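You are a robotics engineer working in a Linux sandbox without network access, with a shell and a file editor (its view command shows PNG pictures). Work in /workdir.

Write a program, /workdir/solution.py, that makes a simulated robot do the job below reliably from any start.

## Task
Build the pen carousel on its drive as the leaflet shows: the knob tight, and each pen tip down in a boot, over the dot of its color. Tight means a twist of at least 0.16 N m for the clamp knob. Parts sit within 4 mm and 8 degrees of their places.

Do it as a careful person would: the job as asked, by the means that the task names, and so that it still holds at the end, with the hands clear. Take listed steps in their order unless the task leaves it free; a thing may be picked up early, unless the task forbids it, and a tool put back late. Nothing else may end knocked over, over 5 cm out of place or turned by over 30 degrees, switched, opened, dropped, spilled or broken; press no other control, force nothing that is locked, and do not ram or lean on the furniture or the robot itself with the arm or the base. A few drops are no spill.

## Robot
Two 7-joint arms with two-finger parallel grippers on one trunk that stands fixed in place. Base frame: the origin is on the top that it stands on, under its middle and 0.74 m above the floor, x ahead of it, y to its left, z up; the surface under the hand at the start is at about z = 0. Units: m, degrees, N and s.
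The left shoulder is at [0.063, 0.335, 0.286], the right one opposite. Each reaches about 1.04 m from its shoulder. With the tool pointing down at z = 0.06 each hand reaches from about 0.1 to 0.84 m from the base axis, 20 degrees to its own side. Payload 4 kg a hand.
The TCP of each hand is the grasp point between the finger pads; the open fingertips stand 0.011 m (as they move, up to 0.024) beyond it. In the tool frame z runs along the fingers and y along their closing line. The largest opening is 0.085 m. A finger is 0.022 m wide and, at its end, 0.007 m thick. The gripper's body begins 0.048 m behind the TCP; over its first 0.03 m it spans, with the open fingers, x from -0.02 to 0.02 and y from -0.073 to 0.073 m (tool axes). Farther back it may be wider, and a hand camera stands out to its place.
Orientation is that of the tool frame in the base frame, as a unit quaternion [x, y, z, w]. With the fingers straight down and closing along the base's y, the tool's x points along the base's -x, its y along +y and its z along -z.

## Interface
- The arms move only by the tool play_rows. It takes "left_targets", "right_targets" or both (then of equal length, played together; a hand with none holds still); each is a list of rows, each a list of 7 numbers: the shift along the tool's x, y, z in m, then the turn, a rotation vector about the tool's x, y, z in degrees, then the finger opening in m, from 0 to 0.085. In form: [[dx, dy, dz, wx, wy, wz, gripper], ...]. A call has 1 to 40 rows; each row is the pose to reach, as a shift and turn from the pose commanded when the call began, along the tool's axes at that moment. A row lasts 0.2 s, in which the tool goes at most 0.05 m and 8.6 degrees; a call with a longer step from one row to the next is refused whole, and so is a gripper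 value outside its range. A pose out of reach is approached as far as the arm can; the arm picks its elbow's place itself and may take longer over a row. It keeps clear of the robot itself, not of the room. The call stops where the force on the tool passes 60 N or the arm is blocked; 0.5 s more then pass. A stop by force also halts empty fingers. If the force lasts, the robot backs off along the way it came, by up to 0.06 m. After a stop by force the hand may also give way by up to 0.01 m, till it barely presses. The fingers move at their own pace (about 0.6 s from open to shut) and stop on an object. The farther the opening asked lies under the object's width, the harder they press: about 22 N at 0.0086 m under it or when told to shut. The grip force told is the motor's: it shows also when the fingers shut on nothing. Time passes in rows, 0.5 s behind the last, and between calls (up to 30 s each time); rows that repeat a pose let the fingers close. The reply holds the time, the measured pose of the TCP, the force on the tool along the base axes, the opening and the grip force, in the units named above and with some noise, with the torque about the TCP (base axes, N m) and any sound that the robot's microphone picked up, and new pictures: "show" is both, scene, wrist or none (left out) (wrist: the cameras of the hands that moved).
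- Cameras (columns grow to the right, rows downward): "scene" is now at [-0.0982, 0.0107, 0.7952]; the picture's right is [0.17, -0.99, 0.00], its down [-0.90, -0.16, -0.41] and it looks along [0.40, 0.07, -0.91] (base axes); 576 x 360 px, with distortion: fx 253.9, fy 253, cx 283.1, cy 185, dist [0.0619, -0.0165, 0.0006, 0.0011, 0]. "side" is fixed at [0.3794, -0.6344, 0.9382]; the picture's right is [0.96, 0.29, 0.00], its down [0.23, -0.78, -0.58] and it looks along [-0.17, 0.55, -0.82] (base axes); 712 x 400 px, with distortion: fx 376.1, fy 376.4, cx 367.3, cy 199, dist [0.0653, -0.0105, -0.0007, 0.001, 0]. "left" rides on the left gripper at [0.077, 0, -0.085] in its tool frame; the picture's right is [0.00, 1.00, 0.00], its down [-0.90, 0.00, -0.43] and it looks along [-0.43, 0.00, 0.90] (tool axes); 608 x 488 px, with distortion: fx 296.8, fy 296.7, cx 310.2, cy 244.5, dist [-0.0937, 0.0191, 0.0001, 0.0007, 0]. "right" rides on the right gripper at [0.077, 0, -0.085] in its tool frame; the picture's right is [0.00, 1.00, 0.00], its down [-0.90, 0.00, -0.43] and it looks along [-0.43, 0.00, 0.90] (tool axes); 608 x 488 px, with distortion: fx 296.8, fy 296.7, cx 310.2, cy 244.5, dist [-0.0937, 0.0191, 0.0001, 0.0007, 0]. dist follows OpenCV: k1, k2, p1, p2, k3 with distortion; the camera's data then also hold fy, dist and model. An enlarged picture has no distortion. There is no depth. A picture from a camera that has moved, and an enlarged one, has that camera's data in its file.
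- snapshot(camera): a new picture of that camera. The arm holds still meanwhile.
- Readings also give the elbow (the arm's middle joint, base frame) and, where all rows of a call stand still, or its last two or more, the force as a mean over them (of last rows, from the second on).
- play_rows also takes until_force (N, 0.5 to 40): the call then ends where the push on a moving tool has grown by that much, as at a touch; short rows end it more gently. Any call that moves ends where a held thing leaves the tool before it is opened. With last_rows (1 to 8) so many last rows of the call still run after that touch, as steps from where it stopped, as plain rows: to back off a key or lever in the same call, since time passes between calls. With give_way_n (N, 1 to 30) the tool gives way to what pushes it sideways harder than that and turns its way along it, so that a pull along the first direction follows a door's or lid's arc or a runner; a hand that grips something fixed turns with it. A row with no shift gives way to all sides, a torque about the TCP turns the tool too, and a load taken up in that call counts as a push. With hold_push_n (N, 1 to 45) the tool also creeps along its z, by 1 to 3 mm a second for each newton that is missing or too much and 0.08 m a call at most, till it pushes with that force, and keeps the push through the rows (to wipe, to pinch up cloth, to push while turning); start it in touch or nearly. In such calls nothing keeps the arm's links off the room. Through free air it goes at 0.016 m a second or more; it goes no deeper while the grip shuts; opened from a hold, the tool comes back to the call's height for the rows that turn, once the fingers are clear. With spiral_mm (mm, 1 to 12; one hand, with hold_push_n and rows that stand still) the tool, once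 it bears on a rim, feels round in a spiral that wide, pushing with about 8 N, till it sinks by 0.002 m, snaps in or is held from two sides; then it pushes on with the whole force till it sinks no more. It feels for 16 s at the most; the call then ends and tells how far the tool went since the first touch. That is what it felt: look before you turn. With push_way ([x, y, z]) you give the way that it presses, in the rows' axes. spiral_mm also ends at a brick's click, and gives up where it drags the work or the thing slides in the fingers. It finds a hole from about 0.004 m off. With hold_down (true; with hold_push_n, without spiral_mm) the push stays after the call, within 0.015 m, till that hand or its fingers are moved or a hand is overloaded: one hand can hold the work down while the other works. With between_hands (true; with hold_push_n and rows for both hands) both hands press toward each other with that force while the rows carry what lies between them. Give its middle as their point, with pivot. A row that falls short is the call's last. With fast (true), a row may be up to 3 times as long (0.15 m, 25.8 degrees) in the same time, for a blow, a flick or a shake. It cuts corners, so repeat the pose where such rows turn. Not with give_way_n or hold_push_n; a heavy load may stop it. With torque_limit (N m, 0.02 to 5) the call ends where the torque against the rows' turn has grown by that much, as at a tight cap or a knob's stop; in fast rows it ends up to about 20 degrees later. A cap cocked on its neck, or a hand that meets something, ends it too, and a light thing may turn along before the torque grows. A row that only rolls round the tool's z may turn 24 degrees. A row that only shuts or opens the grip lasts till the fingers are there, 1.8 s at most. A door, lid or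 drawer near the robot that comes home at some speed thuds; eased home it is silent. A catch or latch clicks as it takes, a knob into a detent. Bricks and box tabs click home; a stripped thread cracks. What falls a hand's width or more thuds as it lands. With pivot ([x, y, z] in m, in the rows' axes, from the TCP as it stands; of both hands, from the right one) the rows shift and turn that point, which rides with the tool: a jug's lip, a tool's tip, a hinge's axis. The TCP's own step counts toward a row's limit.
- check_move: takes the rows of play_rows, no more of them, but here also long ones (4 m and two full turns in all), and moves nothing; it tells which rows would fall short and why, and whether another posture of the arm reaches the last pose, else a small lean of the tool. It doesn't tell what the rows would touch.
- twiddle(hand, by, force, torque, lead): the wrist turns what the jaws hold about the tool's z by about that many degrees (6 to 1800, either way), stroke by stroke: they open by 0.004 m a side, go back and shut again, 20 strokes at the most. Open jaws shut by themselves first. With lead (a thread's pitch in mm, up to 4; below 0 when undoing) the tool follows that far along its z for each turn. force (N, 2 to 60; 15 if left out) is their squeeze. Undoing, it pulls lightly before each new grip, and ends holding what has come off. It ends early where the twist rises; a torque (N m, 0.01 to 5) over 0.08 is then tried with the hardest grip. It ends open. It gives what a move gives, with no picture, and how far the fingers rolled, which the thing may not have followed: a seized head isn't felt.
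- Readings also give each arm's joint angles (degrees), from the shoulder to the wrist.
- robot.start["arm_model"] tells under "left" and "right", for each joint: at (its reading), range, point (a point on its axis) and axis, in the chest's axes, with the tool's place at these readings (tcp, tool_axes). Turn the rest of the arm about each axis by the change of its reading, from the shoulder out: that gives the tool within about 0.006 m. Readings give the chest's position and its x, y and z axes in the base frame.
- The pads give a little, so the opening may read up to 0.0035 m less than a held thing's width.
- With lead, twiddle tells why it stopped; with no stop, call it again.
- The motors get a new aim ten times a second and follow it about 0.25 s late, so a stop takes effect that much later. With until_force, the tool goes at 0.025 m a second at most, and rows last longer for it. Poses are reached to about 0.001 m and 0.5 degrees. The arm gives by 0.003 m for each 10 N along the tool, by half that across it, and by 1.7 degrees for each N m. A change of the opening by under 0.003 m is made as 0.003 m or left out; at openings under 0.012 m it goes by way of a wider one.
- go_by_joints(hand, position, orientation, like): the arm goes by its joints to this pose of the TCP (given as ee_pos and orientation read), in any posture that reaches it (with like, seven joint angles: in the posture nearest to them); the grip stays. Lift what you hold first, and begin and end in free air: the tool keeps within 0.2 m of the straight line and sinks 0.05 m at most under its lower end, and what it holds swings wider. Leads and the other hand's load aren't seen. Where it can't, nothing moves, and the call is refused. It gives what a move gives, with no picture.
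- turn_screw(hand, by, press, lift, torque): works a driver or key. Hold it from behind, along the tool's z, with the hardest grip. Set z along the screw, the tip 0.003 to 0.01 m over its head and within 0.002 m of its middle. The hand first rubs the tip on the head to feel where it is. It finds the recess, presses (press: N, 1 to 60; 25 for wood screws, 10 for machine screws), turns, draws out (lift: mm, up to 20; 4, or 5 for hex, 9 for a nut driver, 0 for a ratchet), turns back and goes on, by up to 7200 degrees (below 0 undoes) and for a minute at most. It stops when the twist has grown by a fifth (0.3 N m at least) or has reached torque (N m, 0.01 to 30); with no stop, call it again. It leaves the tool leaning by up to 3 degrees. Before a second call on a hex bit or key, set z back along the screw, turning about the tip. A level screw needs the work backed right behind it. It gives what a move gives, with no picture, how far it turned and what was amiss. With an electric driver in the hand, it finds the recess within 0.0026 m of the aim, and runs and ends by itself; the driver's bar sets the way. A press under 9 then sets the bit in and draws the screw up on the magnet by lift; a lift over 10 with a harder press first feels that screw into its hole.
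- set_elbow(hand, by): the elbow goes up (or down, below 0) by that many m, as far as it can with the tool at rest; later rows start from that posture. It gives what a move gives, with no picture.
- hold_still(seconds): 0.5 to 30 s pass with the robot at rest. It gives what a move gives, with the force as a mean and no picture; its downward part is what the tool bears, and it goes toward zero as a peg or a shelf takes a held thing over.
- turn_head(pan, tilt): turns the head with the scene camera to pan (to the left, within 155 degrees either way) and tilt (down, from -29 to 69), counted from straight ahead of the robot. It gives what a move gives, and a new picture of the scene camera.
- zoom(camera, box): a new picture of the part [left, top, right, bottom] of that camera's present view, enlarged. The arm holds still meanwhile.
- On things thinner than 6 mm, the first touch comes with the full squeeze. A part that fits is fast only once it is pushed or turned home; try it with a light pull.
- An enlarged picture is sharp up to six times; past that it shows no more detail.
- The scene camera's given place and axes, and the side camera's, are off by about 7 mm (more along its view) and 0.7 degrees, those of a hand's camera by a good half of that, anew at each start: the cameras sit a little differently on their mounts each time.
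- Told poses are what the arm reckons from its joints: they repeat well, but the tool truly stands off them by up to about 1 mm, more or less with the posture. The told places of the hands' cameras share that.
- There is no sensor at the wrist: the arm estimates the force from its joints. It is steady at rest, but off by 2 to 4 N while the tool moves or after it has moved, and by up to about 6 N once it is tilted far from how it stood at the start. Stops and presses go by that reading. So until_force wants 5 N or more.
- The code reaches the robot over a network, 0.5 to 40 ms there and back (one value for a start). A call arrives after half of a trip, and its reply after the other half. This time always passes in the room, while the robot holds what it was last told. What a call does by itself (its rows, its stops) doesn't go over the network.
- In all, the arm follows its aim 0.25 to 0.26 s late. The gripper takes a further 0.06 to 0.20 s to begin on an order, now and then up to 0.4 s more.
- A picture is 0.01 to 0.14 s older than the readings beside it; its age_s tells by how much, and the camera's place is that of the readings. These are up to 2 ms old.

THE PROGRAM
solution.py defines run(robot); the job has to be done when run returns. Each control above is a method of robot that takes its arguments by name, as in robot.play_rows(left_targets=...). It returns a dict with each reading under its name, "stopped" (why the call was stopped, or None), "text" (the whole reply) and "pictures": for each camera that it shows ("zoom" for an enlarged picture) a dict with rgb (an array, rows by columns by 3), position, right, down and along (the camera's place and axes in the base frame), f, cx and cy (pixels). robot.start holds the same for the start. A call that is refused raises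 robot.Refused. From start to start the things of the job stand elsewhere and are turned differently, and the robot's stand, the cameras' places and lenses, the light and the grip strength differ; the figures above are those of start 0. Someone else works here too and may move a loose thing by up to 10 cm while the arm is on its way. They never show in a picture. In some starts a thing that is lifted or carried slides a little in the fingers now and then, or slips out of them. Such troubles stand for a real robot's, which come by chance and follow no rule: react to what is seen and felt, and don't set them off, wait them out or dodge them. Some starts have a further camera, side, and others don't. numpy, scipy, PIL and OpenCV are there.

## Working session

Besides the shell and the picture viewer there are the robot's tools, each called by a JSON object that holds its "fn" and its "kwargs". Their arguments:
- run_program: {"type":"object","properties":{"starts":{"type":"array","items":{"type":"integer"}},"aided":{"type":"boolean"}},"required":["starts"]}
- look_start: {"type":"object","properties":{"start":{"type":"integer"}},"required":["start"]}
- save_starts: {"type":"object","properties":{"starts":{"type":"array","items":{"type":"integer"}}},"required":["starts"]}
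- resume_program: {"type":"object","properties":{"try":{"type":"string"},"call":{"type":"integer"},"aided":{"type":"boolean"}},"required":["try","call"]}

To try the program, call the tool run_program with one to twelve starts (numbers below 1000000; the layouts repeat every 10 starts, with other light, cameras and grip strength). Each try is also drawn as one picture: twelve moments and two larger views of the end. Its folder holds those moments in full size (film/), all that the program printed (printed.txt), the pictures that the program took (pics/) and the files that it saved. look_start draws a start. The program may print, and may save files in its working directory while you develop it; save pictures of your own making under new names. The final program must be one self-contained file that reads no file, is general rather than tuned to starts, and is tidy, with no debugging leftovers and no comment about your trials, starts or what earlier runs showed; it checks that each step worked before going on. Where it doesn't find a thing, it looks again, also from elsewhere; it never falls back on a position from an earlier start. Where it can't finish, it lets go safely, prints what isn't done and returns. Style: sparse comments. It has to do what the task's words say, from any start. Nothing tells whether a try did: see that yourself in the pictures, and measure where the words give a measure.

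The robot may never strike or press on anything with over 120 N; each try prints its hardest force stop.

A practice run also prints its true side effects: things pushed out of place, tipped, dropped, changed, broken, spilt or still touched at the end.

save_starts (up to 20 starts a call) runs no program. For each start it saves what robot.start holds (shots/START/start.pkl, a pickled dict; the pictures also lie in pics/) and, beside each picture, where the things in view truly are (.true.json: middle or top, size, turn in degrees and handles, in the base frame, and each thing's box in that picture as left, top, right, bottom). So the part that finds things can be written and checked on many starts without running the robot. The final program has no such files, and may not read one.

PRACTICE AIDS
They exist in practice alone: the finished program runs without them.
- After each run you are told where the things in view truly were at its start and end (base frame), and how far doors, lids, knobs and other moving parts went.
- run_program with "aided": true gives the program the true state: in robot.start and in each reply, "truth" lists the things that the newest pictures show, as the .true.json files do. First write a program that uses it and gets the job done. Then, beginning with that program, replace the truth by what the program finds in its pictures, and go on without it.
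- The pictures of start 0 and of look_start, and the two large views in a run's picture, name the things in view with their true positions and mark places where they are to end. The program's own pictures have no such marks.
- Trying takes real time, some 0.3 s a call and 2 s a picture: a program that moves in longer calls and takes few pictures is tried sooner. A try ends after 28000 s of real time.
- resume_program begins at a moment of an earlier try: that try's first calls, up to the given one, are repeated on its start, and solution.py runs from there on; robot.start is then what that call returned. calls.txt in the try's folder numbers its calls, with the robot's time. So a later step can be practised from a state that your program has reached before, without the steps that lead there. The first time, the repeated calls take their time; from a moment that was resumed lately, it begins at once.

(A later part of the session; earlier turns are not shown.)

```bash
cd /workdir && cat src/a_geom.py src/b_room.py src/c_view.py
```

```text
import copy
import itertools
import math
from collections import deque, namedtuple

import cv2
import numpy as np
from scipy import ndimage
from scipy.optimize import least_squares, linear_sum_assignment
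from scipy.sparse.csgraph import dijkstra
from scipy.spatial.transform import Rotation

UP = np.array([0.0, 0.0, 1.0])


def rot(axis, degrees):
    """Rotation matrices about one axis; degrees may be an array."""
    a = np.radians(np.asarray(degrees, float))
    i = "xyz".index(axis)
    j, k = (i + 1) % 3, (i + 2) % 3
    m = np.zeros(a.shape + (3, 3))
    m[..., i, i] = 1
    m[..., j, j] = m[..., k, k] = np.cos(a)
    m[..., k, j] = np.sin(a)
    m[..., j, k] = -np.sin(a)
    return m


def tool_axes(azimuth, tilt=0.0, roll=0.0):
    """Fingers down, camera side toward azimuth; a tilt below 0 swings the fingertips that way."""
    return rot("z", azimuth) @ rot("x", roll) @ rot("y", tilt) @ np.diag([1.0, -1.0, -1.0])


def heading(degrees):
    a = np.radians(np.asarray(degrees, float))
    return np.stack([np.cos(a), np.sin(a), np.zeros_like(a)], -1)


def bearing(v):
    return np.degrees(np.arctan2(v[..., 1], v[..., 0]))


def wrap(degrees, period=360.0):
    return (degrees + period / 2) % period - period / 2


def unit(v):
    return v / np.maximum(np.linalg.norm(v, axis=-1, keepdims=True), 1e-12)


def at_height(p, z):
    return np.array([p[0], p[1], z], float)


def apart(a, b):
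    return float(np.hypot(a[0] - b[0], a[1] - b[1]))


class Kinematics:
    """The arm as a ball joint, an elbow and a ball joint."""

    def __init__(self, model, chest):
        points, axes = np.array(model["point"]), np.array(model["axis"])
        tcp, frame = np.array(model["tcp"]), np.array(model["tool_axes"]).T
        for j, angle in enumerate(model["at"]):
            back = Rotation.from_rotvec(-axes[j] * angle, degrees=True).as_matrix()
            points[j + 1:] = (points[j + 1:] - points[j]) @ back.T + points[j]
            axes[j + 1:] = axes[j + 1:] @ back.T
            tcp, frame = back @ (tcp - points[j]) + points[j], back @ frame
        self.sign = np.sign(axes.sum(1))
        self.shoulder = np.array([points[0, 0], points[0, 1], points[1, 2]]) + chest
        self.length = np.diff([points[1, 2], points[3, 2], points[5, 2], tcp[2]])
        self.frame = np.round(frame)
        self.range = np.array(model["range"])

    def forward(self, q):
        """Elbow, wrist, TCP and tool axes."""
        a = q * self.sign
        m = rot("z", a[..., 0]) @ rot("y", a[..., 1]) @ rot("z", a[..., 2])
        elbow = self.shoulder + m[..., 2] * self.length[0]
        m = m @ rot("y", a[..., 3])
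        wrist = elbow + m[..., 2] * self.length[1]
        m = m @ rot("z", a[..., 4]) @ rot("y", a[..., 5]) @ rot("z", a[..., 6])
        return elbow, wrist, wrist + m[..., 2] * self.length[2], m @ self.frame

    def inverse(self, p, axes, swivel):
        """Joint angles with the elbow that far from its highest place, and their room to the limits."""
        upper, fore, hand = self.length
        reach = p - hand * axes[..., 2] - self.shoulder
        far = np.linalg.norm(reach, axis=-1, keepdims=True)
        way = reach / far
        along = (upper ** 2 - fore ** 2 + far ** 2) / (2 * far)
        out = np.sqrt(np.maximum(upper ** 2 - along ** 2, 1e-8))
        top = unit(UP - way * way[..., 2:])
        s = np.radians(np.asarray(swivel, float))[..., None]
        elbow = along * way + out * (np.cos(s) * top + np.sin(s) * np.cross(way, top))
        z, lower = unit(elbow), unit(reach - elbow)
        y = unit(np.cross(z, lower))
        m = np.stack([np.cross(y, z), y, z], -1)
        bend = np.degrees(np.arccos(np.clip((z * lower).sum(-1), -1, 1))) * (along < upper)[..., 0]
        rest = np.swapaxes(m @ rot("y", bend), -1, -2) @ axes @ self.frame.T
        a1, a2, a3 = self.ball(m, 2)
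        a5, a6, a7 = self.ball(rest, 0)
        q = np.stack([a1, a2, a3, bend, a5, a6, a7], -1) * self.sign
        return q, np.minimum(q - self.range[:, 0], self.range[:, 1] - q)

    @staticmethod
    def ball(m, least):
        """The z-y-z angles of m, on the branch with the angle of that index within 90 degrees."""
        a = np.degrees([np.arctan2(m[..., 1, 2], m[..., 0, 2]), np.arccos(np.clip(m[..., 2, 2], -1, 1)),
                        np.arctan2(m[..., 2, 1], -m[..., 2, 0])])
        return np.where(np.abs(a[least]) > 90, [wrap(a[0] + 180), -a[1], wrap(a[2] + 180)], a)


LENS = np.array([0.077, 0.0, -0.085])
LENS_AXES = np.array([[0, 1, 0], [-0.903, 0, -0.43], [-0.43, 0, 0.903]])
CELL = 0.004
GRID = np.stack(np.meshgrid(np.arange(-0.2, 0.9, CELL), np.arange(-0.8, 0.8, CELL), [0.0], indexing="ij"), -1)[:, :, 0]


def fingertip(opening):
    """How far the fingertips stand beyond the TCP."""
    return math.sqrt(0.057 ** 2 - (opening / 2 - 0.0055) ** 2) - 0.0323


def hand_balls(opening):
    """Balls (x, y, z, radius) in the tool frame that make up the gripper and its camera."""
    tip, y = fingertip(opening), opening / 2
    side = [(x, y + 0.0035, tip - z, 0.0035) for x in (-0.008, 0, 0.008) for z in (0.003, 0.009, 0.016, 0.024, 0.033)]
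    side += [(x, y + 0.0085, tip - z, 0.005) for x in (-0.0065, 0, 0.0065) for z in (0.0115, 0.02, 0.03)]
    side += [(0, y + out, -0.031, 0.015) for out in (0.014, 0.022)]
    side += [(0, out, -z, 0.023) for out, z in ((0.018, 0.07), (0.018, 0.085), (0.05, 0.062), (0.05, 0.08))]
    body = [(0, 0, -z, 0.05) for z in (0.125, 0.165, 0.21, 0.26)]
    body += [(-0.036, 0, -0.103, 0.026), (0.055, 0, -0.11, 0.026), (0.083, 0, -0.1, 0.028)]
    return np.vstack([side, np.array(side) * [1, -1, 1, 1], body])


def posed(balls, p, axes):
    centres = p[..., None, :] + balls[:, :3] @ np.swapaxes(axes, -1, -2)
    return np.concatenate([centres, np.broadcast_to(balls[:, 3:], centres.shape[:-1] + (1,))], -1)


def block(centre, top, radius=0.0, half=(0.0, 0.0), yaw=0.0):
    """An upright prism on a rectangle that is grown by radius."""
    return centre[0], centre[1], yaw, half[0], half[1], radius, top


def outside(prism, points):
    """Horizontal distance of points from a block, below 0 within its rounding."""
    x, y, yaw, length, width, radius, _ = prism
    c, s = math.cos(math.radians(yaw)), math.sin(math.radians(yaw))
    dx, dy = points[..., 0] - x, points[..., 1] - y
    return np.hypot(np.maximum(np.abs(c * dx + s * dy) - length, 0),
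                    np.maximum(np.abs(c * dy - s * dx) - width, 0)) - radius


def rim(prism, z):
    x, y, yaw, length, width, radius, _ = prism
    corners = np.array([[i * length, j * width, 0] for i in (-1, 1) for j in (-1, 1)])
    return [x, y, z] + (corners[:, None] + radius * heading(np.arange(0, 360, 30))).reshape(-1, 3) @ rot("z", yaw).T


class Room:
    """What stands where: the robot's own posts, the fixtures, the parts, and all ground not seen to be free."""

    def __init__(self):
        self.posts, self.fixtures, self.parts = [], [], []
        self.rack, self.wall = None, 0.5
        self.to_unknown = np.zeros(GRID.shape[:2])
        self.unknown_top = 0.2

    def blocks(self, skip=None):
        return self.fixtures + [b for part in self.parts if part is not skip for b in part.blocks()]

    def free_radius(self, points):
        cells = (points[..., :2] - GRID[0, 0, :2]) / CELL
        return ndimage.map_coordinates(self.to_unknown, cells.reshape(-1, 2).T, order=1).reshape(cells.shape[:-1])

    def gaps(self, balls, skip=None):
        """Distance of each ball from the nearest thing, up to 0.05."""
        flat = balls.reshape(-1, 4)
        z, radius = flat[:, 2], flat[:, 3]
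        gap = np.hypot(self.free_radius(flat), np.maximum(z - self.unknown_top, 0))
        gap = np.minimum(gap, np.minimum(self.wall - flat[:, 1], radius + 0.05))
        for prisms in (self.posts, self.blocks(skip)):
            low = np.flatnonzero(z - radius < max([b[6] for b in prisms], default=0) + 0.05)
            near, least = flat[low], gap[low]
            for prism in prisms:
                across, over = outside(prism, near), near[:, 2] - prism[6]
                least = np.minimum(least, np.hypot(np.maximum(across, 0), np.maximum(over, 0)))
            gap[low] = least
        return (gap - radius).reshape(balls.shape[:-1])


DRIVE_TOP, DOT_RING, DOT_RADIUS = 0.0263, 0.067, 0.0075
HIDDEN = 9.0


def patch(centre, half, step):
    """Points of a level square, indexed by x and y."""
    line = np.arange(-round(half / step), round(half / step) + 1) * step
    return np.stack(np.meshgrid(line, line, [0.0], indexing="ij"), -1)[:, :, 0] + centre


def sample(image, pixels, border=0):
    flat = np.asarray(pixels, np.float32).reshape(-1, pixels.shape[-2], 2)
    values = cv2.remap(image, flat, None, cv2.INTER_LINEAR, borderValue=(border,) * 4)
    return values.reshape(pixels.shape[:-1] + image.shape[2:])


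class View:
    """An enlarged picture of a hand camera; mount corrects the told place of the camera."""

    def __init__(self, picture, offset, mount, hand):
        self.rgb = np.asarray(picture["rgb"], np.float32)
        told = np.array([picture[key] for key in ("right", "down", "along")]).T
        self.told = picture["position"] - offset, Rotation.from_matrix(told).as_matrix()
        self.focal, self.middle = picture["f"], np.array([picture["cx"], picture["cy"]])
        self.hand = hand
        self.soft = cv2.GaussianBlur(np.sqrt(self.rgb + 6), (0, 0), 1.0)
        self.grain = max(float(np.median(np.linalg.norm(self.soft[2:] - self.soft[:-2], axis=-1))), 0.04)
        self.correct(mount)

    def correct(self, mount):
        place, axes = self.told
        self.place, self.axes = place + axes @ mount[:3], axes @ Rotation.from_rotvec(mount[3:]).as_matrix()

    def depth(self, points):
        return np.maximum((points - self.place) @ self.axes[:, 2], 1e-3)

    def pixel(self, points):
        return (points - self.place) @ self.axes[:, :2] * (self.focal / self.depth(points))[..., None] + self.middle

    def ground(self, pixels, z):
        rays = (np.asarray(pixels) - self.middle) / self.focal @ self.axes[:, :2].T + self.axes[:, 2]
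        return self.place + rays * ((z - self.place[2]) / np.minimum(rays[..., 2:], -0.05))

    def across(self, point):
        """The two directions in which a shift of that point shows."""
        ray = unit(point - self.place)
        side = unit(np.cross(self.axes[:, 1], ray))
        return np.array([side, np.cross(ray, side)])

    def at(self, image, points, border=0):
        return sample(image, self.pixel(points), border)

    def cover(self, solids=()):
        """For each pixel the top of the hand or of the highest of these convex sets of points there, else -1."""
        tops = np.full(self.rgb.shape[:2], -1, np.float32)
        for points in sorted(solids, key=lambda points: points[:, 2].max()):
            points = points[self.depth(points) > 0.03]
            if len(points) > 2:
                outline = cv2.convexHull(np.round(np.clip(self.pixel(points), -1e4, 1e4)).astype(np.int32))
                cv2.fillConvexPoly(tops, outline, float(points[:, 2].max()))
        balls = self.hand[self.depth(self.hand[:, :3]) > 0.08]
        for pixel, radius in zip(self.pixel(balls[:, :3]), (balls[:, 3] + 0.0015) / self.depth(balls[:, :3])):
            cv2.circle(tops, tuple(np.round(pixel).astype(int).tolist()), int(radius * self.focal), HIDDEN, -1)
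        return tops


def dot_places(drive):
    """The dots of a drive at (x, y, z, yaw)."""
    return drive[:3] + DOT_RING * heading(drive[3] + 45 * np.arange(8))


def spot_drive(view):
    """The likeliest ring of eight dots on a white plate, and how clear it is."""
    step = 0.0015
    points = patch(view.ground(np.array(view.rgb.shape[1::-1]) / 2, DRIVE_TOP), min(0.24, 110 / view.focal), step)
    pale = view.at(view.rgb.min(2), points)
    radius = np.linalg.norm(patch(0, 0.012, step), axis=-1)
    core, rim = [cv2.filter2D(pale, -1, (k / k.sum()).astype(np.float32))
                 for k in (radius < 0.0055, (radius > 0.0085) & (radius < 0.0115))]
    dot = np.clip((rim - core) / (rim + 20), 0, 0.5)
    best = (0.0, None)
    for yaw in np.arange(-22.5, 22.5, 2.5):
        shifts = np.round(DOT_RING / step * heading(yaw + 45 * np.arange(8))[:, :2]).astype(int)
        score = np.sort([np.roll(dot, tuple(-s), (0, 1)) for s in shifts], 0)[:3].mean(0)
        cell = np.unravel_index(score.argmax(), score.shape)
        if score[cell] > best[0]:
            best = float(score[cell]), np.append(points[cell], yaw)
    return best


def find_dots(view, drive):
    """Number, pixel, colour and the plate's colour for each dot that shows whole."""
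    found = []
    for k, place in enumerate(dot_places(drive)):
        points = patch(place, 0.016, 0.00025)
        rgb = view.at(view.rgb, points)
        pale = cv2.GaussianBlur(rgb.min(2), (0, 0), 1.5)
        white, dark = np.percentile(pale, 70), np.median(pale[52:77, 52:77])
        labels = ndimage.label(pale < (white + dark) / 2)[0]
        inside = labels == labels[64, 64]
        if not labels[64, 64] or dark > 0.75 * white:
            continue
        middle = points[inside].mean(0)
        radius = np.linalg.norm(points - middle, axis=-1)
        size = math.sqrt(inside.sum() / math.pi) * 0.00025
        if abs(size - DOT_RADIUS) < 0.0007 and radius[inside].max() < size + 0.0007:
            plate = np.median(rgb[(radius > 0.009) & (radius < 0.011)], 0)
            found.append((k, view.pixel(middle), np.median(rgb[radius < 0.005], 0), plate))
    return found


def calibrate(views, drive):
    """Fits the drive's pose and the camera's mount to the dots in several views; also gives these and the error."""
    def pose(x):
        return np.array([x[0], x[1], DRIVE_TOP, x[2]])

    def errors(x):
        misses = [x[3:] / 0.08]
        for view, found in dots:
            view.correct(x[3:])
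            places = dot_places(pose(x))[[dot[0] for dot in found]]
            off = view.pixel(places) - [dot[1] for dot in found]
            misses.append((off * view.depth(places)[:, None] / view.focal).ravel() * 1000)
        return np.concatenate(misses)

    x = np.r_[drive[[0, 1, 3]], np.zeros(6)]
    guesses = [np.append(spot[:3], x[2] + wrap(spot[3] - x[2], 45)) if score > 0.25 else drive
               for score, spot in map(spot_drive, views)]
    for _ in range(2):
        dots = [(view, found) for view, found in zip(views, map(find_dots, views, guesses)) if len(found) >= 4]
        fit = least_squares(errors, x, x_scale=[1, 1, 500] + [1] * 6, loss="soft_l1", f_scale=0.5)
        x, guesses = fit.x, [pose(fit.x)] * len(views)
        for view in views:
            view.correct(x[3:])
    return pose(x), x[3:], [dot for _, found in dots for dot in found], float(np.sqrt(np.mean(fit.fun ** 2)))


def chroma(rgb):
    """Log colour ratios as complex numbers: the angle is the hue."""
    red, green, blue = np.moveaxis(np.log(rgb + 3), -1, 0)
    return red - green + 1j * (blue - green)


def ramp(value, start, end):
    return np.clip((value - start) / (end - start), 0, 1).astype(np.float32)


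def mismatch(colour, others):
    """How unlike a colour is to each of the others, all relative to the mat's brightness."""
    a, b = chroma(60 * np.asarray(colour)), chroma(60 * np.asarray(others))
    hue = np.abs(np.angle(a / (b + 1e-6))) * np.minimum(np.minimum(np.abs(a), np.abs(b)), 1)
    brightness = np.log((np.max(colour) + 0.15) / (np.max(others, -1) + 0.15))
    return np.sqrt((1.5 * hue) ** 2 + (0.4 * (np.abs(a) - np.abs(b))) ** 2 + (0.5 * brightness) ** 2)


def tint_of(tone, brightness):
    """A unit vector of the hue's cosine and sine, darkness and paleness."""
    vivid, pale = ramp(np.abs(tone + 0.05 - 0.13j), 0.33, 0.6), ramp(brightness, 0.85, 1.35)
    hue = np.angle(tone)
    return unit(np.stack([vivid * np.cos(hue), vivid * np.sin(hue), (1 - vivid) * (1 - pale), (1 - vivid) * pale], -1))


class Palette:
    """How one camera shows the drive's plate, its dots and the mat."""

    def __init__(self, survey, dots):
        plate = np.median([dot[3] / dot[3].mean() for dot in dots if dot[3].max() < 250] or [np.ones(3)], 0)
        self.balance = (1 / plate).astype(np.float32)
        pixels = chroma(np.array([view.rgb[::8, ::8] for view in survey]) * self.balance)
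        self.mat = complex(np.median(pixels.real), np.median(pixels.imag))
        self.dots = 2.6 * np.array([np.median([dot[2] / dot[3] for dot in dots if dot[0] == k], 0) for k in range(8)])

    def read(self, view):
        """Adds to a view how far each pixel is mat, its colour relative to the mat's brightness, and its tint."""
        rgb = cv2.GaussianBlur(view.rgb, (0, 0), max(0.8, view.focal / 900)) * self.balance
        tone = chroma(rgb)
        along = tone / self.mat
        plain = (np.abs(along.real - 1) < 0.6) & (np.abs(along.imag) < 0.3)
        small = cv2.resize(np.dstack([plain, plain * along.real, plain * rgb.mean(2)]).astype(np.float32), (38, 30),
                           interpolation=cv2.INTER_AREA)
        small = cv2.GaussianBlur(small, (0, 0), view.focal / 300) + 0.02 * small.mean((0, 1)) + [1e-5, 1e-5, 8e-4]
        local = cv2.resize(small[..., 1:] / small[..., :1], rgb.shape[1::-1])
        level = along.real / local[..., 0]
        view.mat = ramp(level, 0.3, 0.65) * ramp(level, 2.0, 1.55) * ramp(np.abs(along.imag), 0.7, 0.35)
        view.dots, view.relative = self.dots, (rgb / local[..., 1:]).astype(np.float32)
        view.wood = ramp(np.cos(np.angle(tone) + 0.85), 0.7, 0.85) * ramp(np.abs(tone), 0.15, 0.25)
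        view.tint = (tint_of(tone, view.relative.mean(2)) * (1 - view.mat)[..., None]).astype(np.float32)
```

```bash
cd /workdir && cat src/d_parts.py
```

```text
SOCKETS = 42 * heading(45 * np.arange(8))[:, :2]
# A part is made of frusta (x, y, low, low radius, high, high radius) in mm, from the middle of its bottom.
SHAPES = {name: np.array(frusta) / 1000 for name, frusta in {
    "wheel": [(0, 0, 0, 55, 4, 55), (0, 0, 4, 14, 24, 14)] + [(x, y, 4, 10.5, 12, 10.5) for x, y in SOCKETS],
    "boot": [(0, 0, 0, 7.6, 18.7, 7.9)],
    "sleeve": [(0, 0, 0, 12.5, 17, 12.5)],
    "guide": [(0, 0, 0, 33, 4, 33), (0, 0, 4, 14, 20, 14)] + [(x, y, 0, 11, 5, 11) for x, y in SOCKETS],
    "knob": [(0, 0, 0, 7.5, 12, 7.5), (0, 0, 12, 14.6, 24, 14.6)],
    "pen": [(0, 0, 0, 0.6, 11.7, 3.1), (0, 0, 11.7, 3.1, 16.7, 6), (0, 0, 16.7, 6, 33, 6), (0, 0, 33, 8.2, 36, 8.2),
            (0, 0, 36, 6, 55, 6)]}.items()}
# Further sharp rims (x, y, height, radius) in mm.
RIMS = {"boot": [(0, 0, 17.7, 4.8)], "sleeve": [(0, 0, 17, 8.9)], "guide": [(x, y, 5, 7.3) for x, y in SOCKETS]}
TINTS = {kind: unit(np.array(tint)) for kind, tint in {
    "wheel": (-0.1, 0.4, 1, 0), "boot": (1, -0.12, 0, 0), "sleeve": (0, 0, 0.3, 1), "guide": (0, 0, 0, 1),
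    "knob": (-0.1, 0.4, 1, 0)}.items()}
ROUND = heading(np.arange(0, 360, 7.5))
COLLAR, UNSURE = 0.0345, 0.35


def lying(way):
    """Axes of a part whose top points along a bearing."""
    return rot("z", way) @ rot("y", 90)


class Part:
    def __init__(self, kind, p, axes, dot=None):
        self.kind, self.p, self.axes, self.dot = kind, np.array(p, float), axes, dot
        self.shape = SHAPES[kind]
        self.height, self.radius, self.large = self.shape[:, 4].max(), self.shape[:, 3].max(), kind in ("wheel", "guide")
        self.score, self.support, self.fitted, self.unlike = 1.0, 0.0, False, None

    def along(self, distance):
        return self.p + distance * self.axes[:, 2]

    @property
    def middle(self):
        """The middle of the part; of a pen, that of its coloured barrel."""
        return self.along(COLLAR if self.kind == "pen" else self.height / 2)

    @property
    def upright(self):
        return self.axes[2, 2] > 0.9

    def place(self, points):
        return self.p + points @ self.axes.T

    def solids(self):
        """The two rims of each thin slice."""
        slices = []
        for x, y, low, r, high, s in self.shape:
            rims = np.linspace([x, y, low] + r * ROUND, [x, y, high] + s * ROUND, math.ceil((high - low) / 0.006) + 1)
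            slices += [self.place(np.vstack(pair)) for pair in zip(rims, rims[1:])]
        return slices

    def blocks(self):
        flat = math.hypot(*self.axes[:2, 2])
        prisms = []
        for x, y, low, r, high, s in self.shape:
            a, b = self.place(np.array([[x, y, low], [x, y, high]]))
            radius = max(r, s) if flat < 0.7 else (r + s) / 2
            top = max(a[2], b[2]) + radius * flat
            half, rounding = (apart(a, b) / 2, radius * (flat > 0.7)), radius * (flat <= 0.7)
            prisms.append(block((a + b) / 2, top, rounding, half, bearing(b - a)))
        return prisms

    def balls(self):
        balls = [(x, y, z, max(r, s)) for x, y, low, r, high, s in self.shape if r < 0.03
                 for z in np.linspace(low, high, 5)[1::2]]
        return np.column_stack([self.place(np.array(balls)[:, :3]), np.array(balls)[:, 3]])

    def core(self, share=0.6):
        """Points within the part's coloured body, at that share of its radius."""
        return self.place(np.array([[x, y, z] + share * min(r, s) * way for x, y, low, r, high, s in self.shape if r > 0.001
                                    for z in np.linspace(low + 0.001, high - 0.001, int((high - low) / 0.006) + 1)
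                                    for way in ROUND[::8]]))

    def overlaps(self, other):
        return apart(self.middle, other.middle) < 0.11 and any(
            (outside(prism, b.core()) <= 0).any() for a, b in ((self, other), (other, self)) for prism in a.blocks())

    def moved(self, p, axes):
        """The part carried along with a frame."""
        part = copy.copy(self)
        part.p, part.axes = p + axes @ self.p, axes @ self.axes
        return part

    def within(self, p, axes):
        """The part as seen from a frame."""
        return self.moved(-axes.T @ p, axes.T)

    def turned(self, axes, middle):
        """The part with these axes and that middle."""
        turn = axes @ self.axes.T
        return self.moved(middle - turn @ self.middle, turn)

    def flipped(self):
        return self.turned(self.axes @ rot("x", 180), self.middle)


def ring(radius, near, far, count=16, centre=(0, 0)):
    """Template points (x, y, height on the near side, height on the far side) in mm."""
    return [(centre[0] + x, centre[1] + y, near, far) for x, y, _ in radius * heading(np.arange(count) * 360 / count)]


def strip(xs, ys, z):
    return [(x, y, z, z) for x in xs for y in ys]


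# Kind, its points of one colour, those round them, and turns to try.
TEMPLATES = [
    ("wheel", ring(50, 2, 4) + ring(28, 4, 4, 8), ring(61, 0, 4, 24), [0]),
    ("guide", ring(28, 4, 4) + [p for c in SOCKETS for p in ring(8.7, 5, 5, 4, c)], ring(57, 0, 5, 24) + ring(42, 2, 2, 8),
     np.arange(0, 45, 5)),
    ("pen", strip(np.linspace(-11, 25, 10), (-3.5, 0, 3.5), 8.5) + strip([7], (-6.5, 6.5), 8.5),
     strip((-15, -9, -3, 1, 14, 20, 25), (-9.5, 9.5), 8.5) + strip((-24, -19, 31, 33), (-4, 0, 4), 8.5), np.arange(0, 360, 12)),
    ("knob", ring(12, 11, 24) + ring(6, 24, 24, 6), ring(18.5, 6, 24), [0]),
    ("sleeve", ring(10.7, 17, 17), ring(15.5, 0, 17) + ring(5, 17, 17, 8), [0]),
    ("boot", ring(6.3, 3, 19, 8) + ring(6.7, 19, 19, 8), ring(11, 0, 19), [0])]


def template_points(view, centres, points, turn):
    points = np.array(points) / 1000
    offsets = points[:, :2] @ rot("z", turn)[:2, :2].T
    far = (centres[:, :2] - view.place[:2]) @ offsets.T > 0
    return centres[:, None] + np.dstack([np.broadcast_to(offsets, far.shape + (2,)), np.where(far, points[:, 3], points[:, 2])])


def match(view, seen, centres, kind, inner, outer, turn):
    """How well the template fits at each centre: one colour within, and others, mostly mat, round it."""
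    pixels = [view.pixel(template_points(view, centres, points, turn)) for points in (inner, outer)]
    shown = [sample(seen, where) for where in pixels]
    tints = [sample(view.tint, where) for where in pixels]
    own = unit((tints[0] * shown[0][..., None]).sum(1))
    within, around = [(np.clip(np.einsum("ijk,ik->ij", t, own), 0, 1) * s).sum(1) / (s.sum(1) + 1e-6)
                      for t, s in zip(tints, shown)]
    on_mat = (sample(view.mat, pixels[1]) * shown[1]).sum(1) / (shown[1].sum(1) + 1e-6)
    score = within - around - 0.4 * (1 - shown[0].mean(1)) - 0.15 * (1 - shown[1].mean(1)) - np.maximum(0.45 - on_mat, 0) * 2
    if kind == "pen":
        tip = view.pixel(template_points(view, centres, strip((-23, -20.5, -18), [0], 7), turn))
        metal = np.maximum(1 - sample(view.mat, tip), 0.6 * (1 - sample(seen, tip)))
        return score - 0.25 * (1 - metal.mean(1))
    return score - 2 * np.maximum(0.8 - own @ TINTS[kind], 0)


def detect(view, cover, prisms, kinds=SHAPES):
    """Possible parts in their usual poses on the mat, outside these blocks."""
    seen = (cover < 0).astype(np.float32)
    points = patch(view.ground(np.array(view.rgb.shape[1::-1]) / 2, 0), min(0.28, 150 / view.focal), 0.0015)
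    free = np.all([outside(prism, points) > 0.002 for prism in prisms], 0)
    solid = view.at((1 - view.mat) * seen, points + 0.008 * UP)
    bulk = ndimage.uniform_filter(solid, 31)
    near = ndimage.binary_closing(solid > 0.5, iterations=7) & (bulk < 0.85)
    lattice = np.indices(solid.shape)
    found = []
    for kind, inner, outer, turns in TEMPLATES:
        model = Part(kind, 0.0082 * UP - 0.0275 * heading(0), lying(0)) if kind == "pen" else Part(kind, 0 * UP, np.eye(3))
        if model.large:
            cells = np.argwhere(free & (bulk > 0.75) & (ndimage.uniform_filter(solid, 85) < 0.85) & (lattice % 2 == 0).all(0))
        else:
            cells = np.argwhere(free & near & ((lattice.sum(0) % 2 == 0) | (len(turns) == 1)))
        if kind not in kinds or not len(cells):
            continue
        centres = points[tuple(cells.T)]
        scores = np.array([match(view, seen, centres, kind, inner, outer, turn) for turn in turns])
        best = scores.max(0)
        while best.max() > 0.62:
            i = best.argmax()
            found.append(model.moved(centres[i], rot("z", turns[scores[:, i].argmax()])))
            found[-1].score = best[i]
            best[np.linalg.norm(centres - centres[i], axis=1) < 1.3 * model.radius] = 0
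    return found


def edges(view, part):
    """Points and directions of the part's edges that it doesn't hide itself."""
    eye = part.axes.T @ (view.place - part.p)
    points, ways, owners = [], [], []

    def add(places, directions, owner):
        points.append(places)
        ways.append(np.broadcast_to(directions, places.shape))
        owners.extend([owner] * len(places))

    def add_rim(x, y, z, radius, owner):
        angles = np.linspace(0, 360, int(min(radius, 0.03) * 4000) + 4, endpoint=False)
        add([x, y, z] + radius * heading(angles), heading(angles + 90), owner)

    for i, (x, y, low, r, high, s) in enumerate(part.shape):
        add_rim(x, y, low, r, i)
        add_rim(x, y, high, s, i)
        toward = eye - [x, y, low]
        spread = math.degrees(math.acos(np.clip((r + (s - r) / (high - low) * toward[2]) / math.hypot(*toward[:2]), -1, 1)))
        for way in heading(bearing(toward) + np.array([-spread, spread])) if spread > 45 else []:
            a, b = [x, y, low] + r * way, [x, y, high] + s * way
            add(np.linspace(a, b, int((high - low) / 0.0012) + 2)[1:-1], unit(b - a), i)
    for x, y, z, radius in np.reshape(RIMS.get(part.kind, []), (-1, 4)) / 1000 if eye[2] > abs(eye[0]) + abs(eye[1]) else []:
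        add_rim(x, y, z, radius, -1)
    for angle in (0, 90, 180, 270) if part.large else []:
        side = heading(angle + 90)
        add(part.height * UP + 0.00615 * heading(angle) + np.linspace(-0.005, 0.005, 9)[:, None] * side, side, -1)
    points, ways, owners = np.vstack(points), np.vstack(ways), np.array(owners)
    rays = points[:, None] + unit(eye - points)[:, None] * np.array([0, 0.5, 1, 2, 4, 7, 11, 16, 22, 30])[:, None] / 1000
    hidden = np.zeros(len(points), bool)
    for i, (x, y, low, r, high, s) in enumerate(part.shape):
        z = rays[..., 2]
        radius = r + (s - r) * np.clip((z - low) / (high - low), 0, 1)
        depth = np.minimum(radius - np.hypot(rays[..., 0] - x, rays[..., 1] - y), np.minimum(z - low, high - z))
        hidden |= (owners >= 0) & ((depth > 0.0001).any(1) | ((depth[:, 0] > -0.0001) & (owners != i)))
    return part.place(points[~hidden]), ways[~hidden] @ part.axes.T


def edge_profiles(view, cover, points, ways, steps):
    """The points that show, their normals in the picture, and the edge strength at these steps along them."""
    shown = view.at(cover, points[None], HIDDEN)[0] < points[:, 2] + 0.0015
    points, ways = points[shown], ways[shown]
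    if len(points) < 12:
        return points, None, None
    pixels = view.pixel(points)
    tangents = unit(view.pixel(points + 1e-4 * ways) - pixels)
    normals = tangents[:, ::-1] * [1, -1]
    lines = pixels[:, None] + normals[:, None] * steps[:, None]
    slope = sum(sample(view.soft, lines + (normals + k * tangents)[:, None])
                - sample(view.soft, lines + (k * tangents - normals)[:, None]) for k in (-1.5, 0, 1.5))
    clear = sample(cover, lines, HIDDEN) < points[:, 2:] + 0.0015
    return points, normals, np.linalg.norm(slope, axis=-1) / (3 * view.grain) * clear


def fit_edges(sights, model, shifts, turns, pivot, reaches=(0.004, 0.002, 0.001, 0.0007)):
    """The shift and turn that lay a model's edges on those in the sights, and the share of them that agree.

    A sight is a view with its cover; model gives the edges for a view, shift and turn."""
    p, axes, support = np.zeros(3), np.eye(3), 0.0
    scales = [view.focal / view.depth(pivot) for view, _ in sights]
    pixel = 1 / np.mean(scales)
    for reach in np.maximum(reaches, 3 * pixel):
        steps, centre = np.linspace(-reach, reach, 33), p + axes @ pivot
        slopes, strength = [], []
        for (view, cover), scale in zip(sights, scales):
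            points, normals, profiles = edge_profiles(view, cover, *model(view, p, axes), steps * scale)
            if profiles is not None:
                motions = [np.broadcast_to(v, points.shape) for v in shifts] + [np.cross(w, points - centre) for w in turns]
                slopes.append(((view.pixel(points + 1e-4 * np.array(motions)) - view.pixel(points)) * normals).sum(2).T
                              / (1e-4 * scale))
                strength.append(profiles)
        if not slopes:
            return p, axes, 0.0
        slopes, strength = np.vstack(slopes), np.vstack(strength)
        peaks = (strength >= ndimage.maximum_filter1d(strength, 3, axis=1)) * strength ** 2 / (strength ** 2 + 16)
        peaks[:, [0, -1]] = 0
        x, stiff = np.zeros(slopes.shape[1]), np.diag([0.01] * len(shifts) + [2e-5] * len(turns))
        for width in reach * np.array([0.7, 0.5, 0.35, 0.25, 0.2, 0.2]):
            weights = peaks * np.exp(-0.5 * ((steps - (slopes @ x)[:, None]) / max(width, 0.8 * pixel)) ** 2)
            weights /= weights.sum(1, keepdims=True) + 0.1
            x = np.linalg.solve(slopes.T * weights.sum(1) @ slopes + stiff, slopes.T @ weights @ steps)
        turn = Rotation.from_rotvec(x[len(shifts):] @ np.reshape(turns, (-1, 3))).as_matrix()
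        p, axes = centre + x[:len(shifts)] @ np.array(shifts) + turn @ (p - centre), turn @ axes
        near = np.abs(steps - (slopes @ x)[:, None]) < max(0.0005, 1.1 * pixel)
        support = float((peaks * near).max(1).mean())
    return p, axes, support


def fit_part(sights, part, shifts, turns=(), **options):
    p, axes, support = fit_edges(sights, lambda view, *pose: edges(view, part.moved(*pose)), shifts, turns, part.middle, **options)
    part = part.moved(p, axes)
    part.support = support
    return part


def turned_to_fit(view, cover, part):
    """A wheel or guide turned so that its sockets and its square hole lie on those in the picture."""
    def strength(angle):
        points, ways = edges(view, Part(part.kind, part.p, part.axes @ rot("z", angle)))
        off_axis = np.abs(np.linalg.norm(np.cross(points - part.p, part.axes[:, 2]), axis=1) - 0.042) < 0.0112
        profiles = edge_profiles(view, cover, points[off_axis], ways[off_axis], np.linspace(-1.5, 1.5, 7))[2]
        return 0 if profiles is None else np.minimum(profiles.max(1), 6).mean()

    angle = max(np.arange(0, 45, 1.5), key=strength)
    round_hole = [part.place(part.height * UP + 0.0072 * heading(angle + a + np.arange(0, 360, 90))) for a in (0, 45)]
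    flats, corners = [view.at(view.rgb, points[None]).mean() for points in round_hole]
    return part.turned(part.axes @ rot("z", angle + 45 * (flats < corners)), part.middle)


def refine(sights, part):
    """A resting part, shifted and turned level until it fits its edges."""
    level = np.eye(3)[:2]
    if abs(part.axes[2, 2]) < 0.9:
        return fit_part(sights, part, level, [UP, unit(np.cross(UP, part.axes[:, 2]))] if part.kind == "pen" else [UP])
    if not part.large:
        return fit_part(sights, part, level)
    part = turned_to_fit(*sights[0], fit_part(sights, part, level, reaches=(0.004, 0.002)))
    return fit_part(sights, part, level, [UP], reaches=(0.002, 0.001, 0.0007))


def openness(sights, boot):
    """Above 0 where the boot's top shows a hole or its bottom shows none, below 0 for the reverse."""
    votes = 0.0
    for view, _ in sights:
        facing = unit(view.place - boot.middle) @ boot.axes[:, 2]
        end = boot.height * (facing > 0) * UP
        hole, wall = [np.median(view.at(view.rgb, boot.place(end + r * ROUND)[None])[..., 0]) + 3 for r in (0.0025, 0.0062)]
        votes += facing ** 3 * np.clip(4 * (0.75 - hole / wall), -1, 1)
    return votes


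def unlike_dots(sights, pen):
    """How unlike the pen's barrel is to each dot."""
    unlike = []
    for view, cover in sights:
        aside = unit(np.cross(pen.axes[:, 2], view.place - pen.middle))
        points = pen.along(np.linspace(0.019, 0.052, 24)[:, None])[:, None] + np.outer([-0.003, 0, 0.003], aside)
        shown = view.at(cover, points, HIDDEN) < points[..., 2]
        unlike += [mismatch(np.median(view.at(view.relative, points)[shown], 0), view.dots)] if shown.any() else []
    return np.mean(unlike or [np.ones(8)], 0)


def locate(sights, likeness, part, spot, guesses):
    """A part near a spot, however it lies, from views of several sides with their maps of its colour; or None."""
    step, bulk = 0.002, 0.4 * part.radius
    grid = patch(at_height(spot, 0), 0.085, step)[:, :, None] + np.arange(-0.01, 0.125, step)[:, None] * UP
    volume = np.mean([np.where(view.at(cover, grid, HIDDEN) > grid[..., 2] + 0.002, UNSURE, view.at(like, grid))
                      for (view, cover), like in zip(sights, likeness)], 0) * (grid[..., 2] >= 0)

    def agreement(points):
        cells = np.round((points - grid[0, 0, 0]) / step).astype(int)
        return volume.ravel()[np.ravel_multi_index(np.moveaxis(cells, -1, 0), volume.shape, "clip")].mean(-1)

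    centres = grid.reshape(-1, 3)[np.argsort(-ndimage.gaussian_filter(volume, bulk / step).ravel())[:750:3]]
    frames = rot("z", 137.508 * np.arange(400)) @ rot("y", np.degrees(np.arccos(np.linspace(1, -1, 400))))
    skin = (part.core(0.85) - part.middle) @ part.axes
    scores = np.array([agreement(centres[:, None] + skin @ frame.T) for frame in frames])
    guesses = list(guesses)
    for _ in range(8 if part.large else 20):
        i, j = np.unravel_index(scores.argmax(), scores.shape)
        guesses.append(part.turned(frames[i], centres[j]))
        scores[np.ix_(frames[:, :, 2] @ frames[i, :, 2] > 0.92, np.linalg.norm(centres - centres[j], axis=1) < 2.5 * bulk)] = 0
    fits = []
    for guess in guesses:
        guess = fit_part(sights, guess, np.eye(3), guess.axes.T[:2], reaches=(0.005, 0.003, 0.002))
        guess = turned_to_fit(*sights[0], guess) if part.large else guess
        fits.append(fit_part(sights, guess, np.eye(3), guess.axes.T[:2 + part.large], reaches=(0.002, 0.001, 0.0007)))
        fits[-1].score = agreement(fits[-1].core(0.85))
    best = max(fits, key=lambda fit: fit.support + fit.score)
    print("   locate", part.kind, best.middle, best.axes[:, 2].round(2), "support %.2f colour %.2f" % (best.support, best.score), "open %.2f" % openness(sights, best))  # DEV
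    if best.support < 0.5 or best.score < 0.58:
        return None
    wrong_way = {"boot": openness(sights, best) < 0, "sleeve": best.axes[2, 2] < 0}.get(part.kind)
    return best.flipped() if wrong_way else best


def pick_out(candidates):
    """The best candidates that don't overlap; a large part outweighs the small ones that it explains."""
    bonus = {"wheel": 0.3, "guide": 0.3, "pen": 0.12, "knob": 0.1}
    parts = []
    for part in sorted(candidates, key=lambda c: -c.score - bonus.get(c.kind, 0)):
        if not any(part.overlaps(other) for other in parts):
            parts.append(part)
    return parts
```

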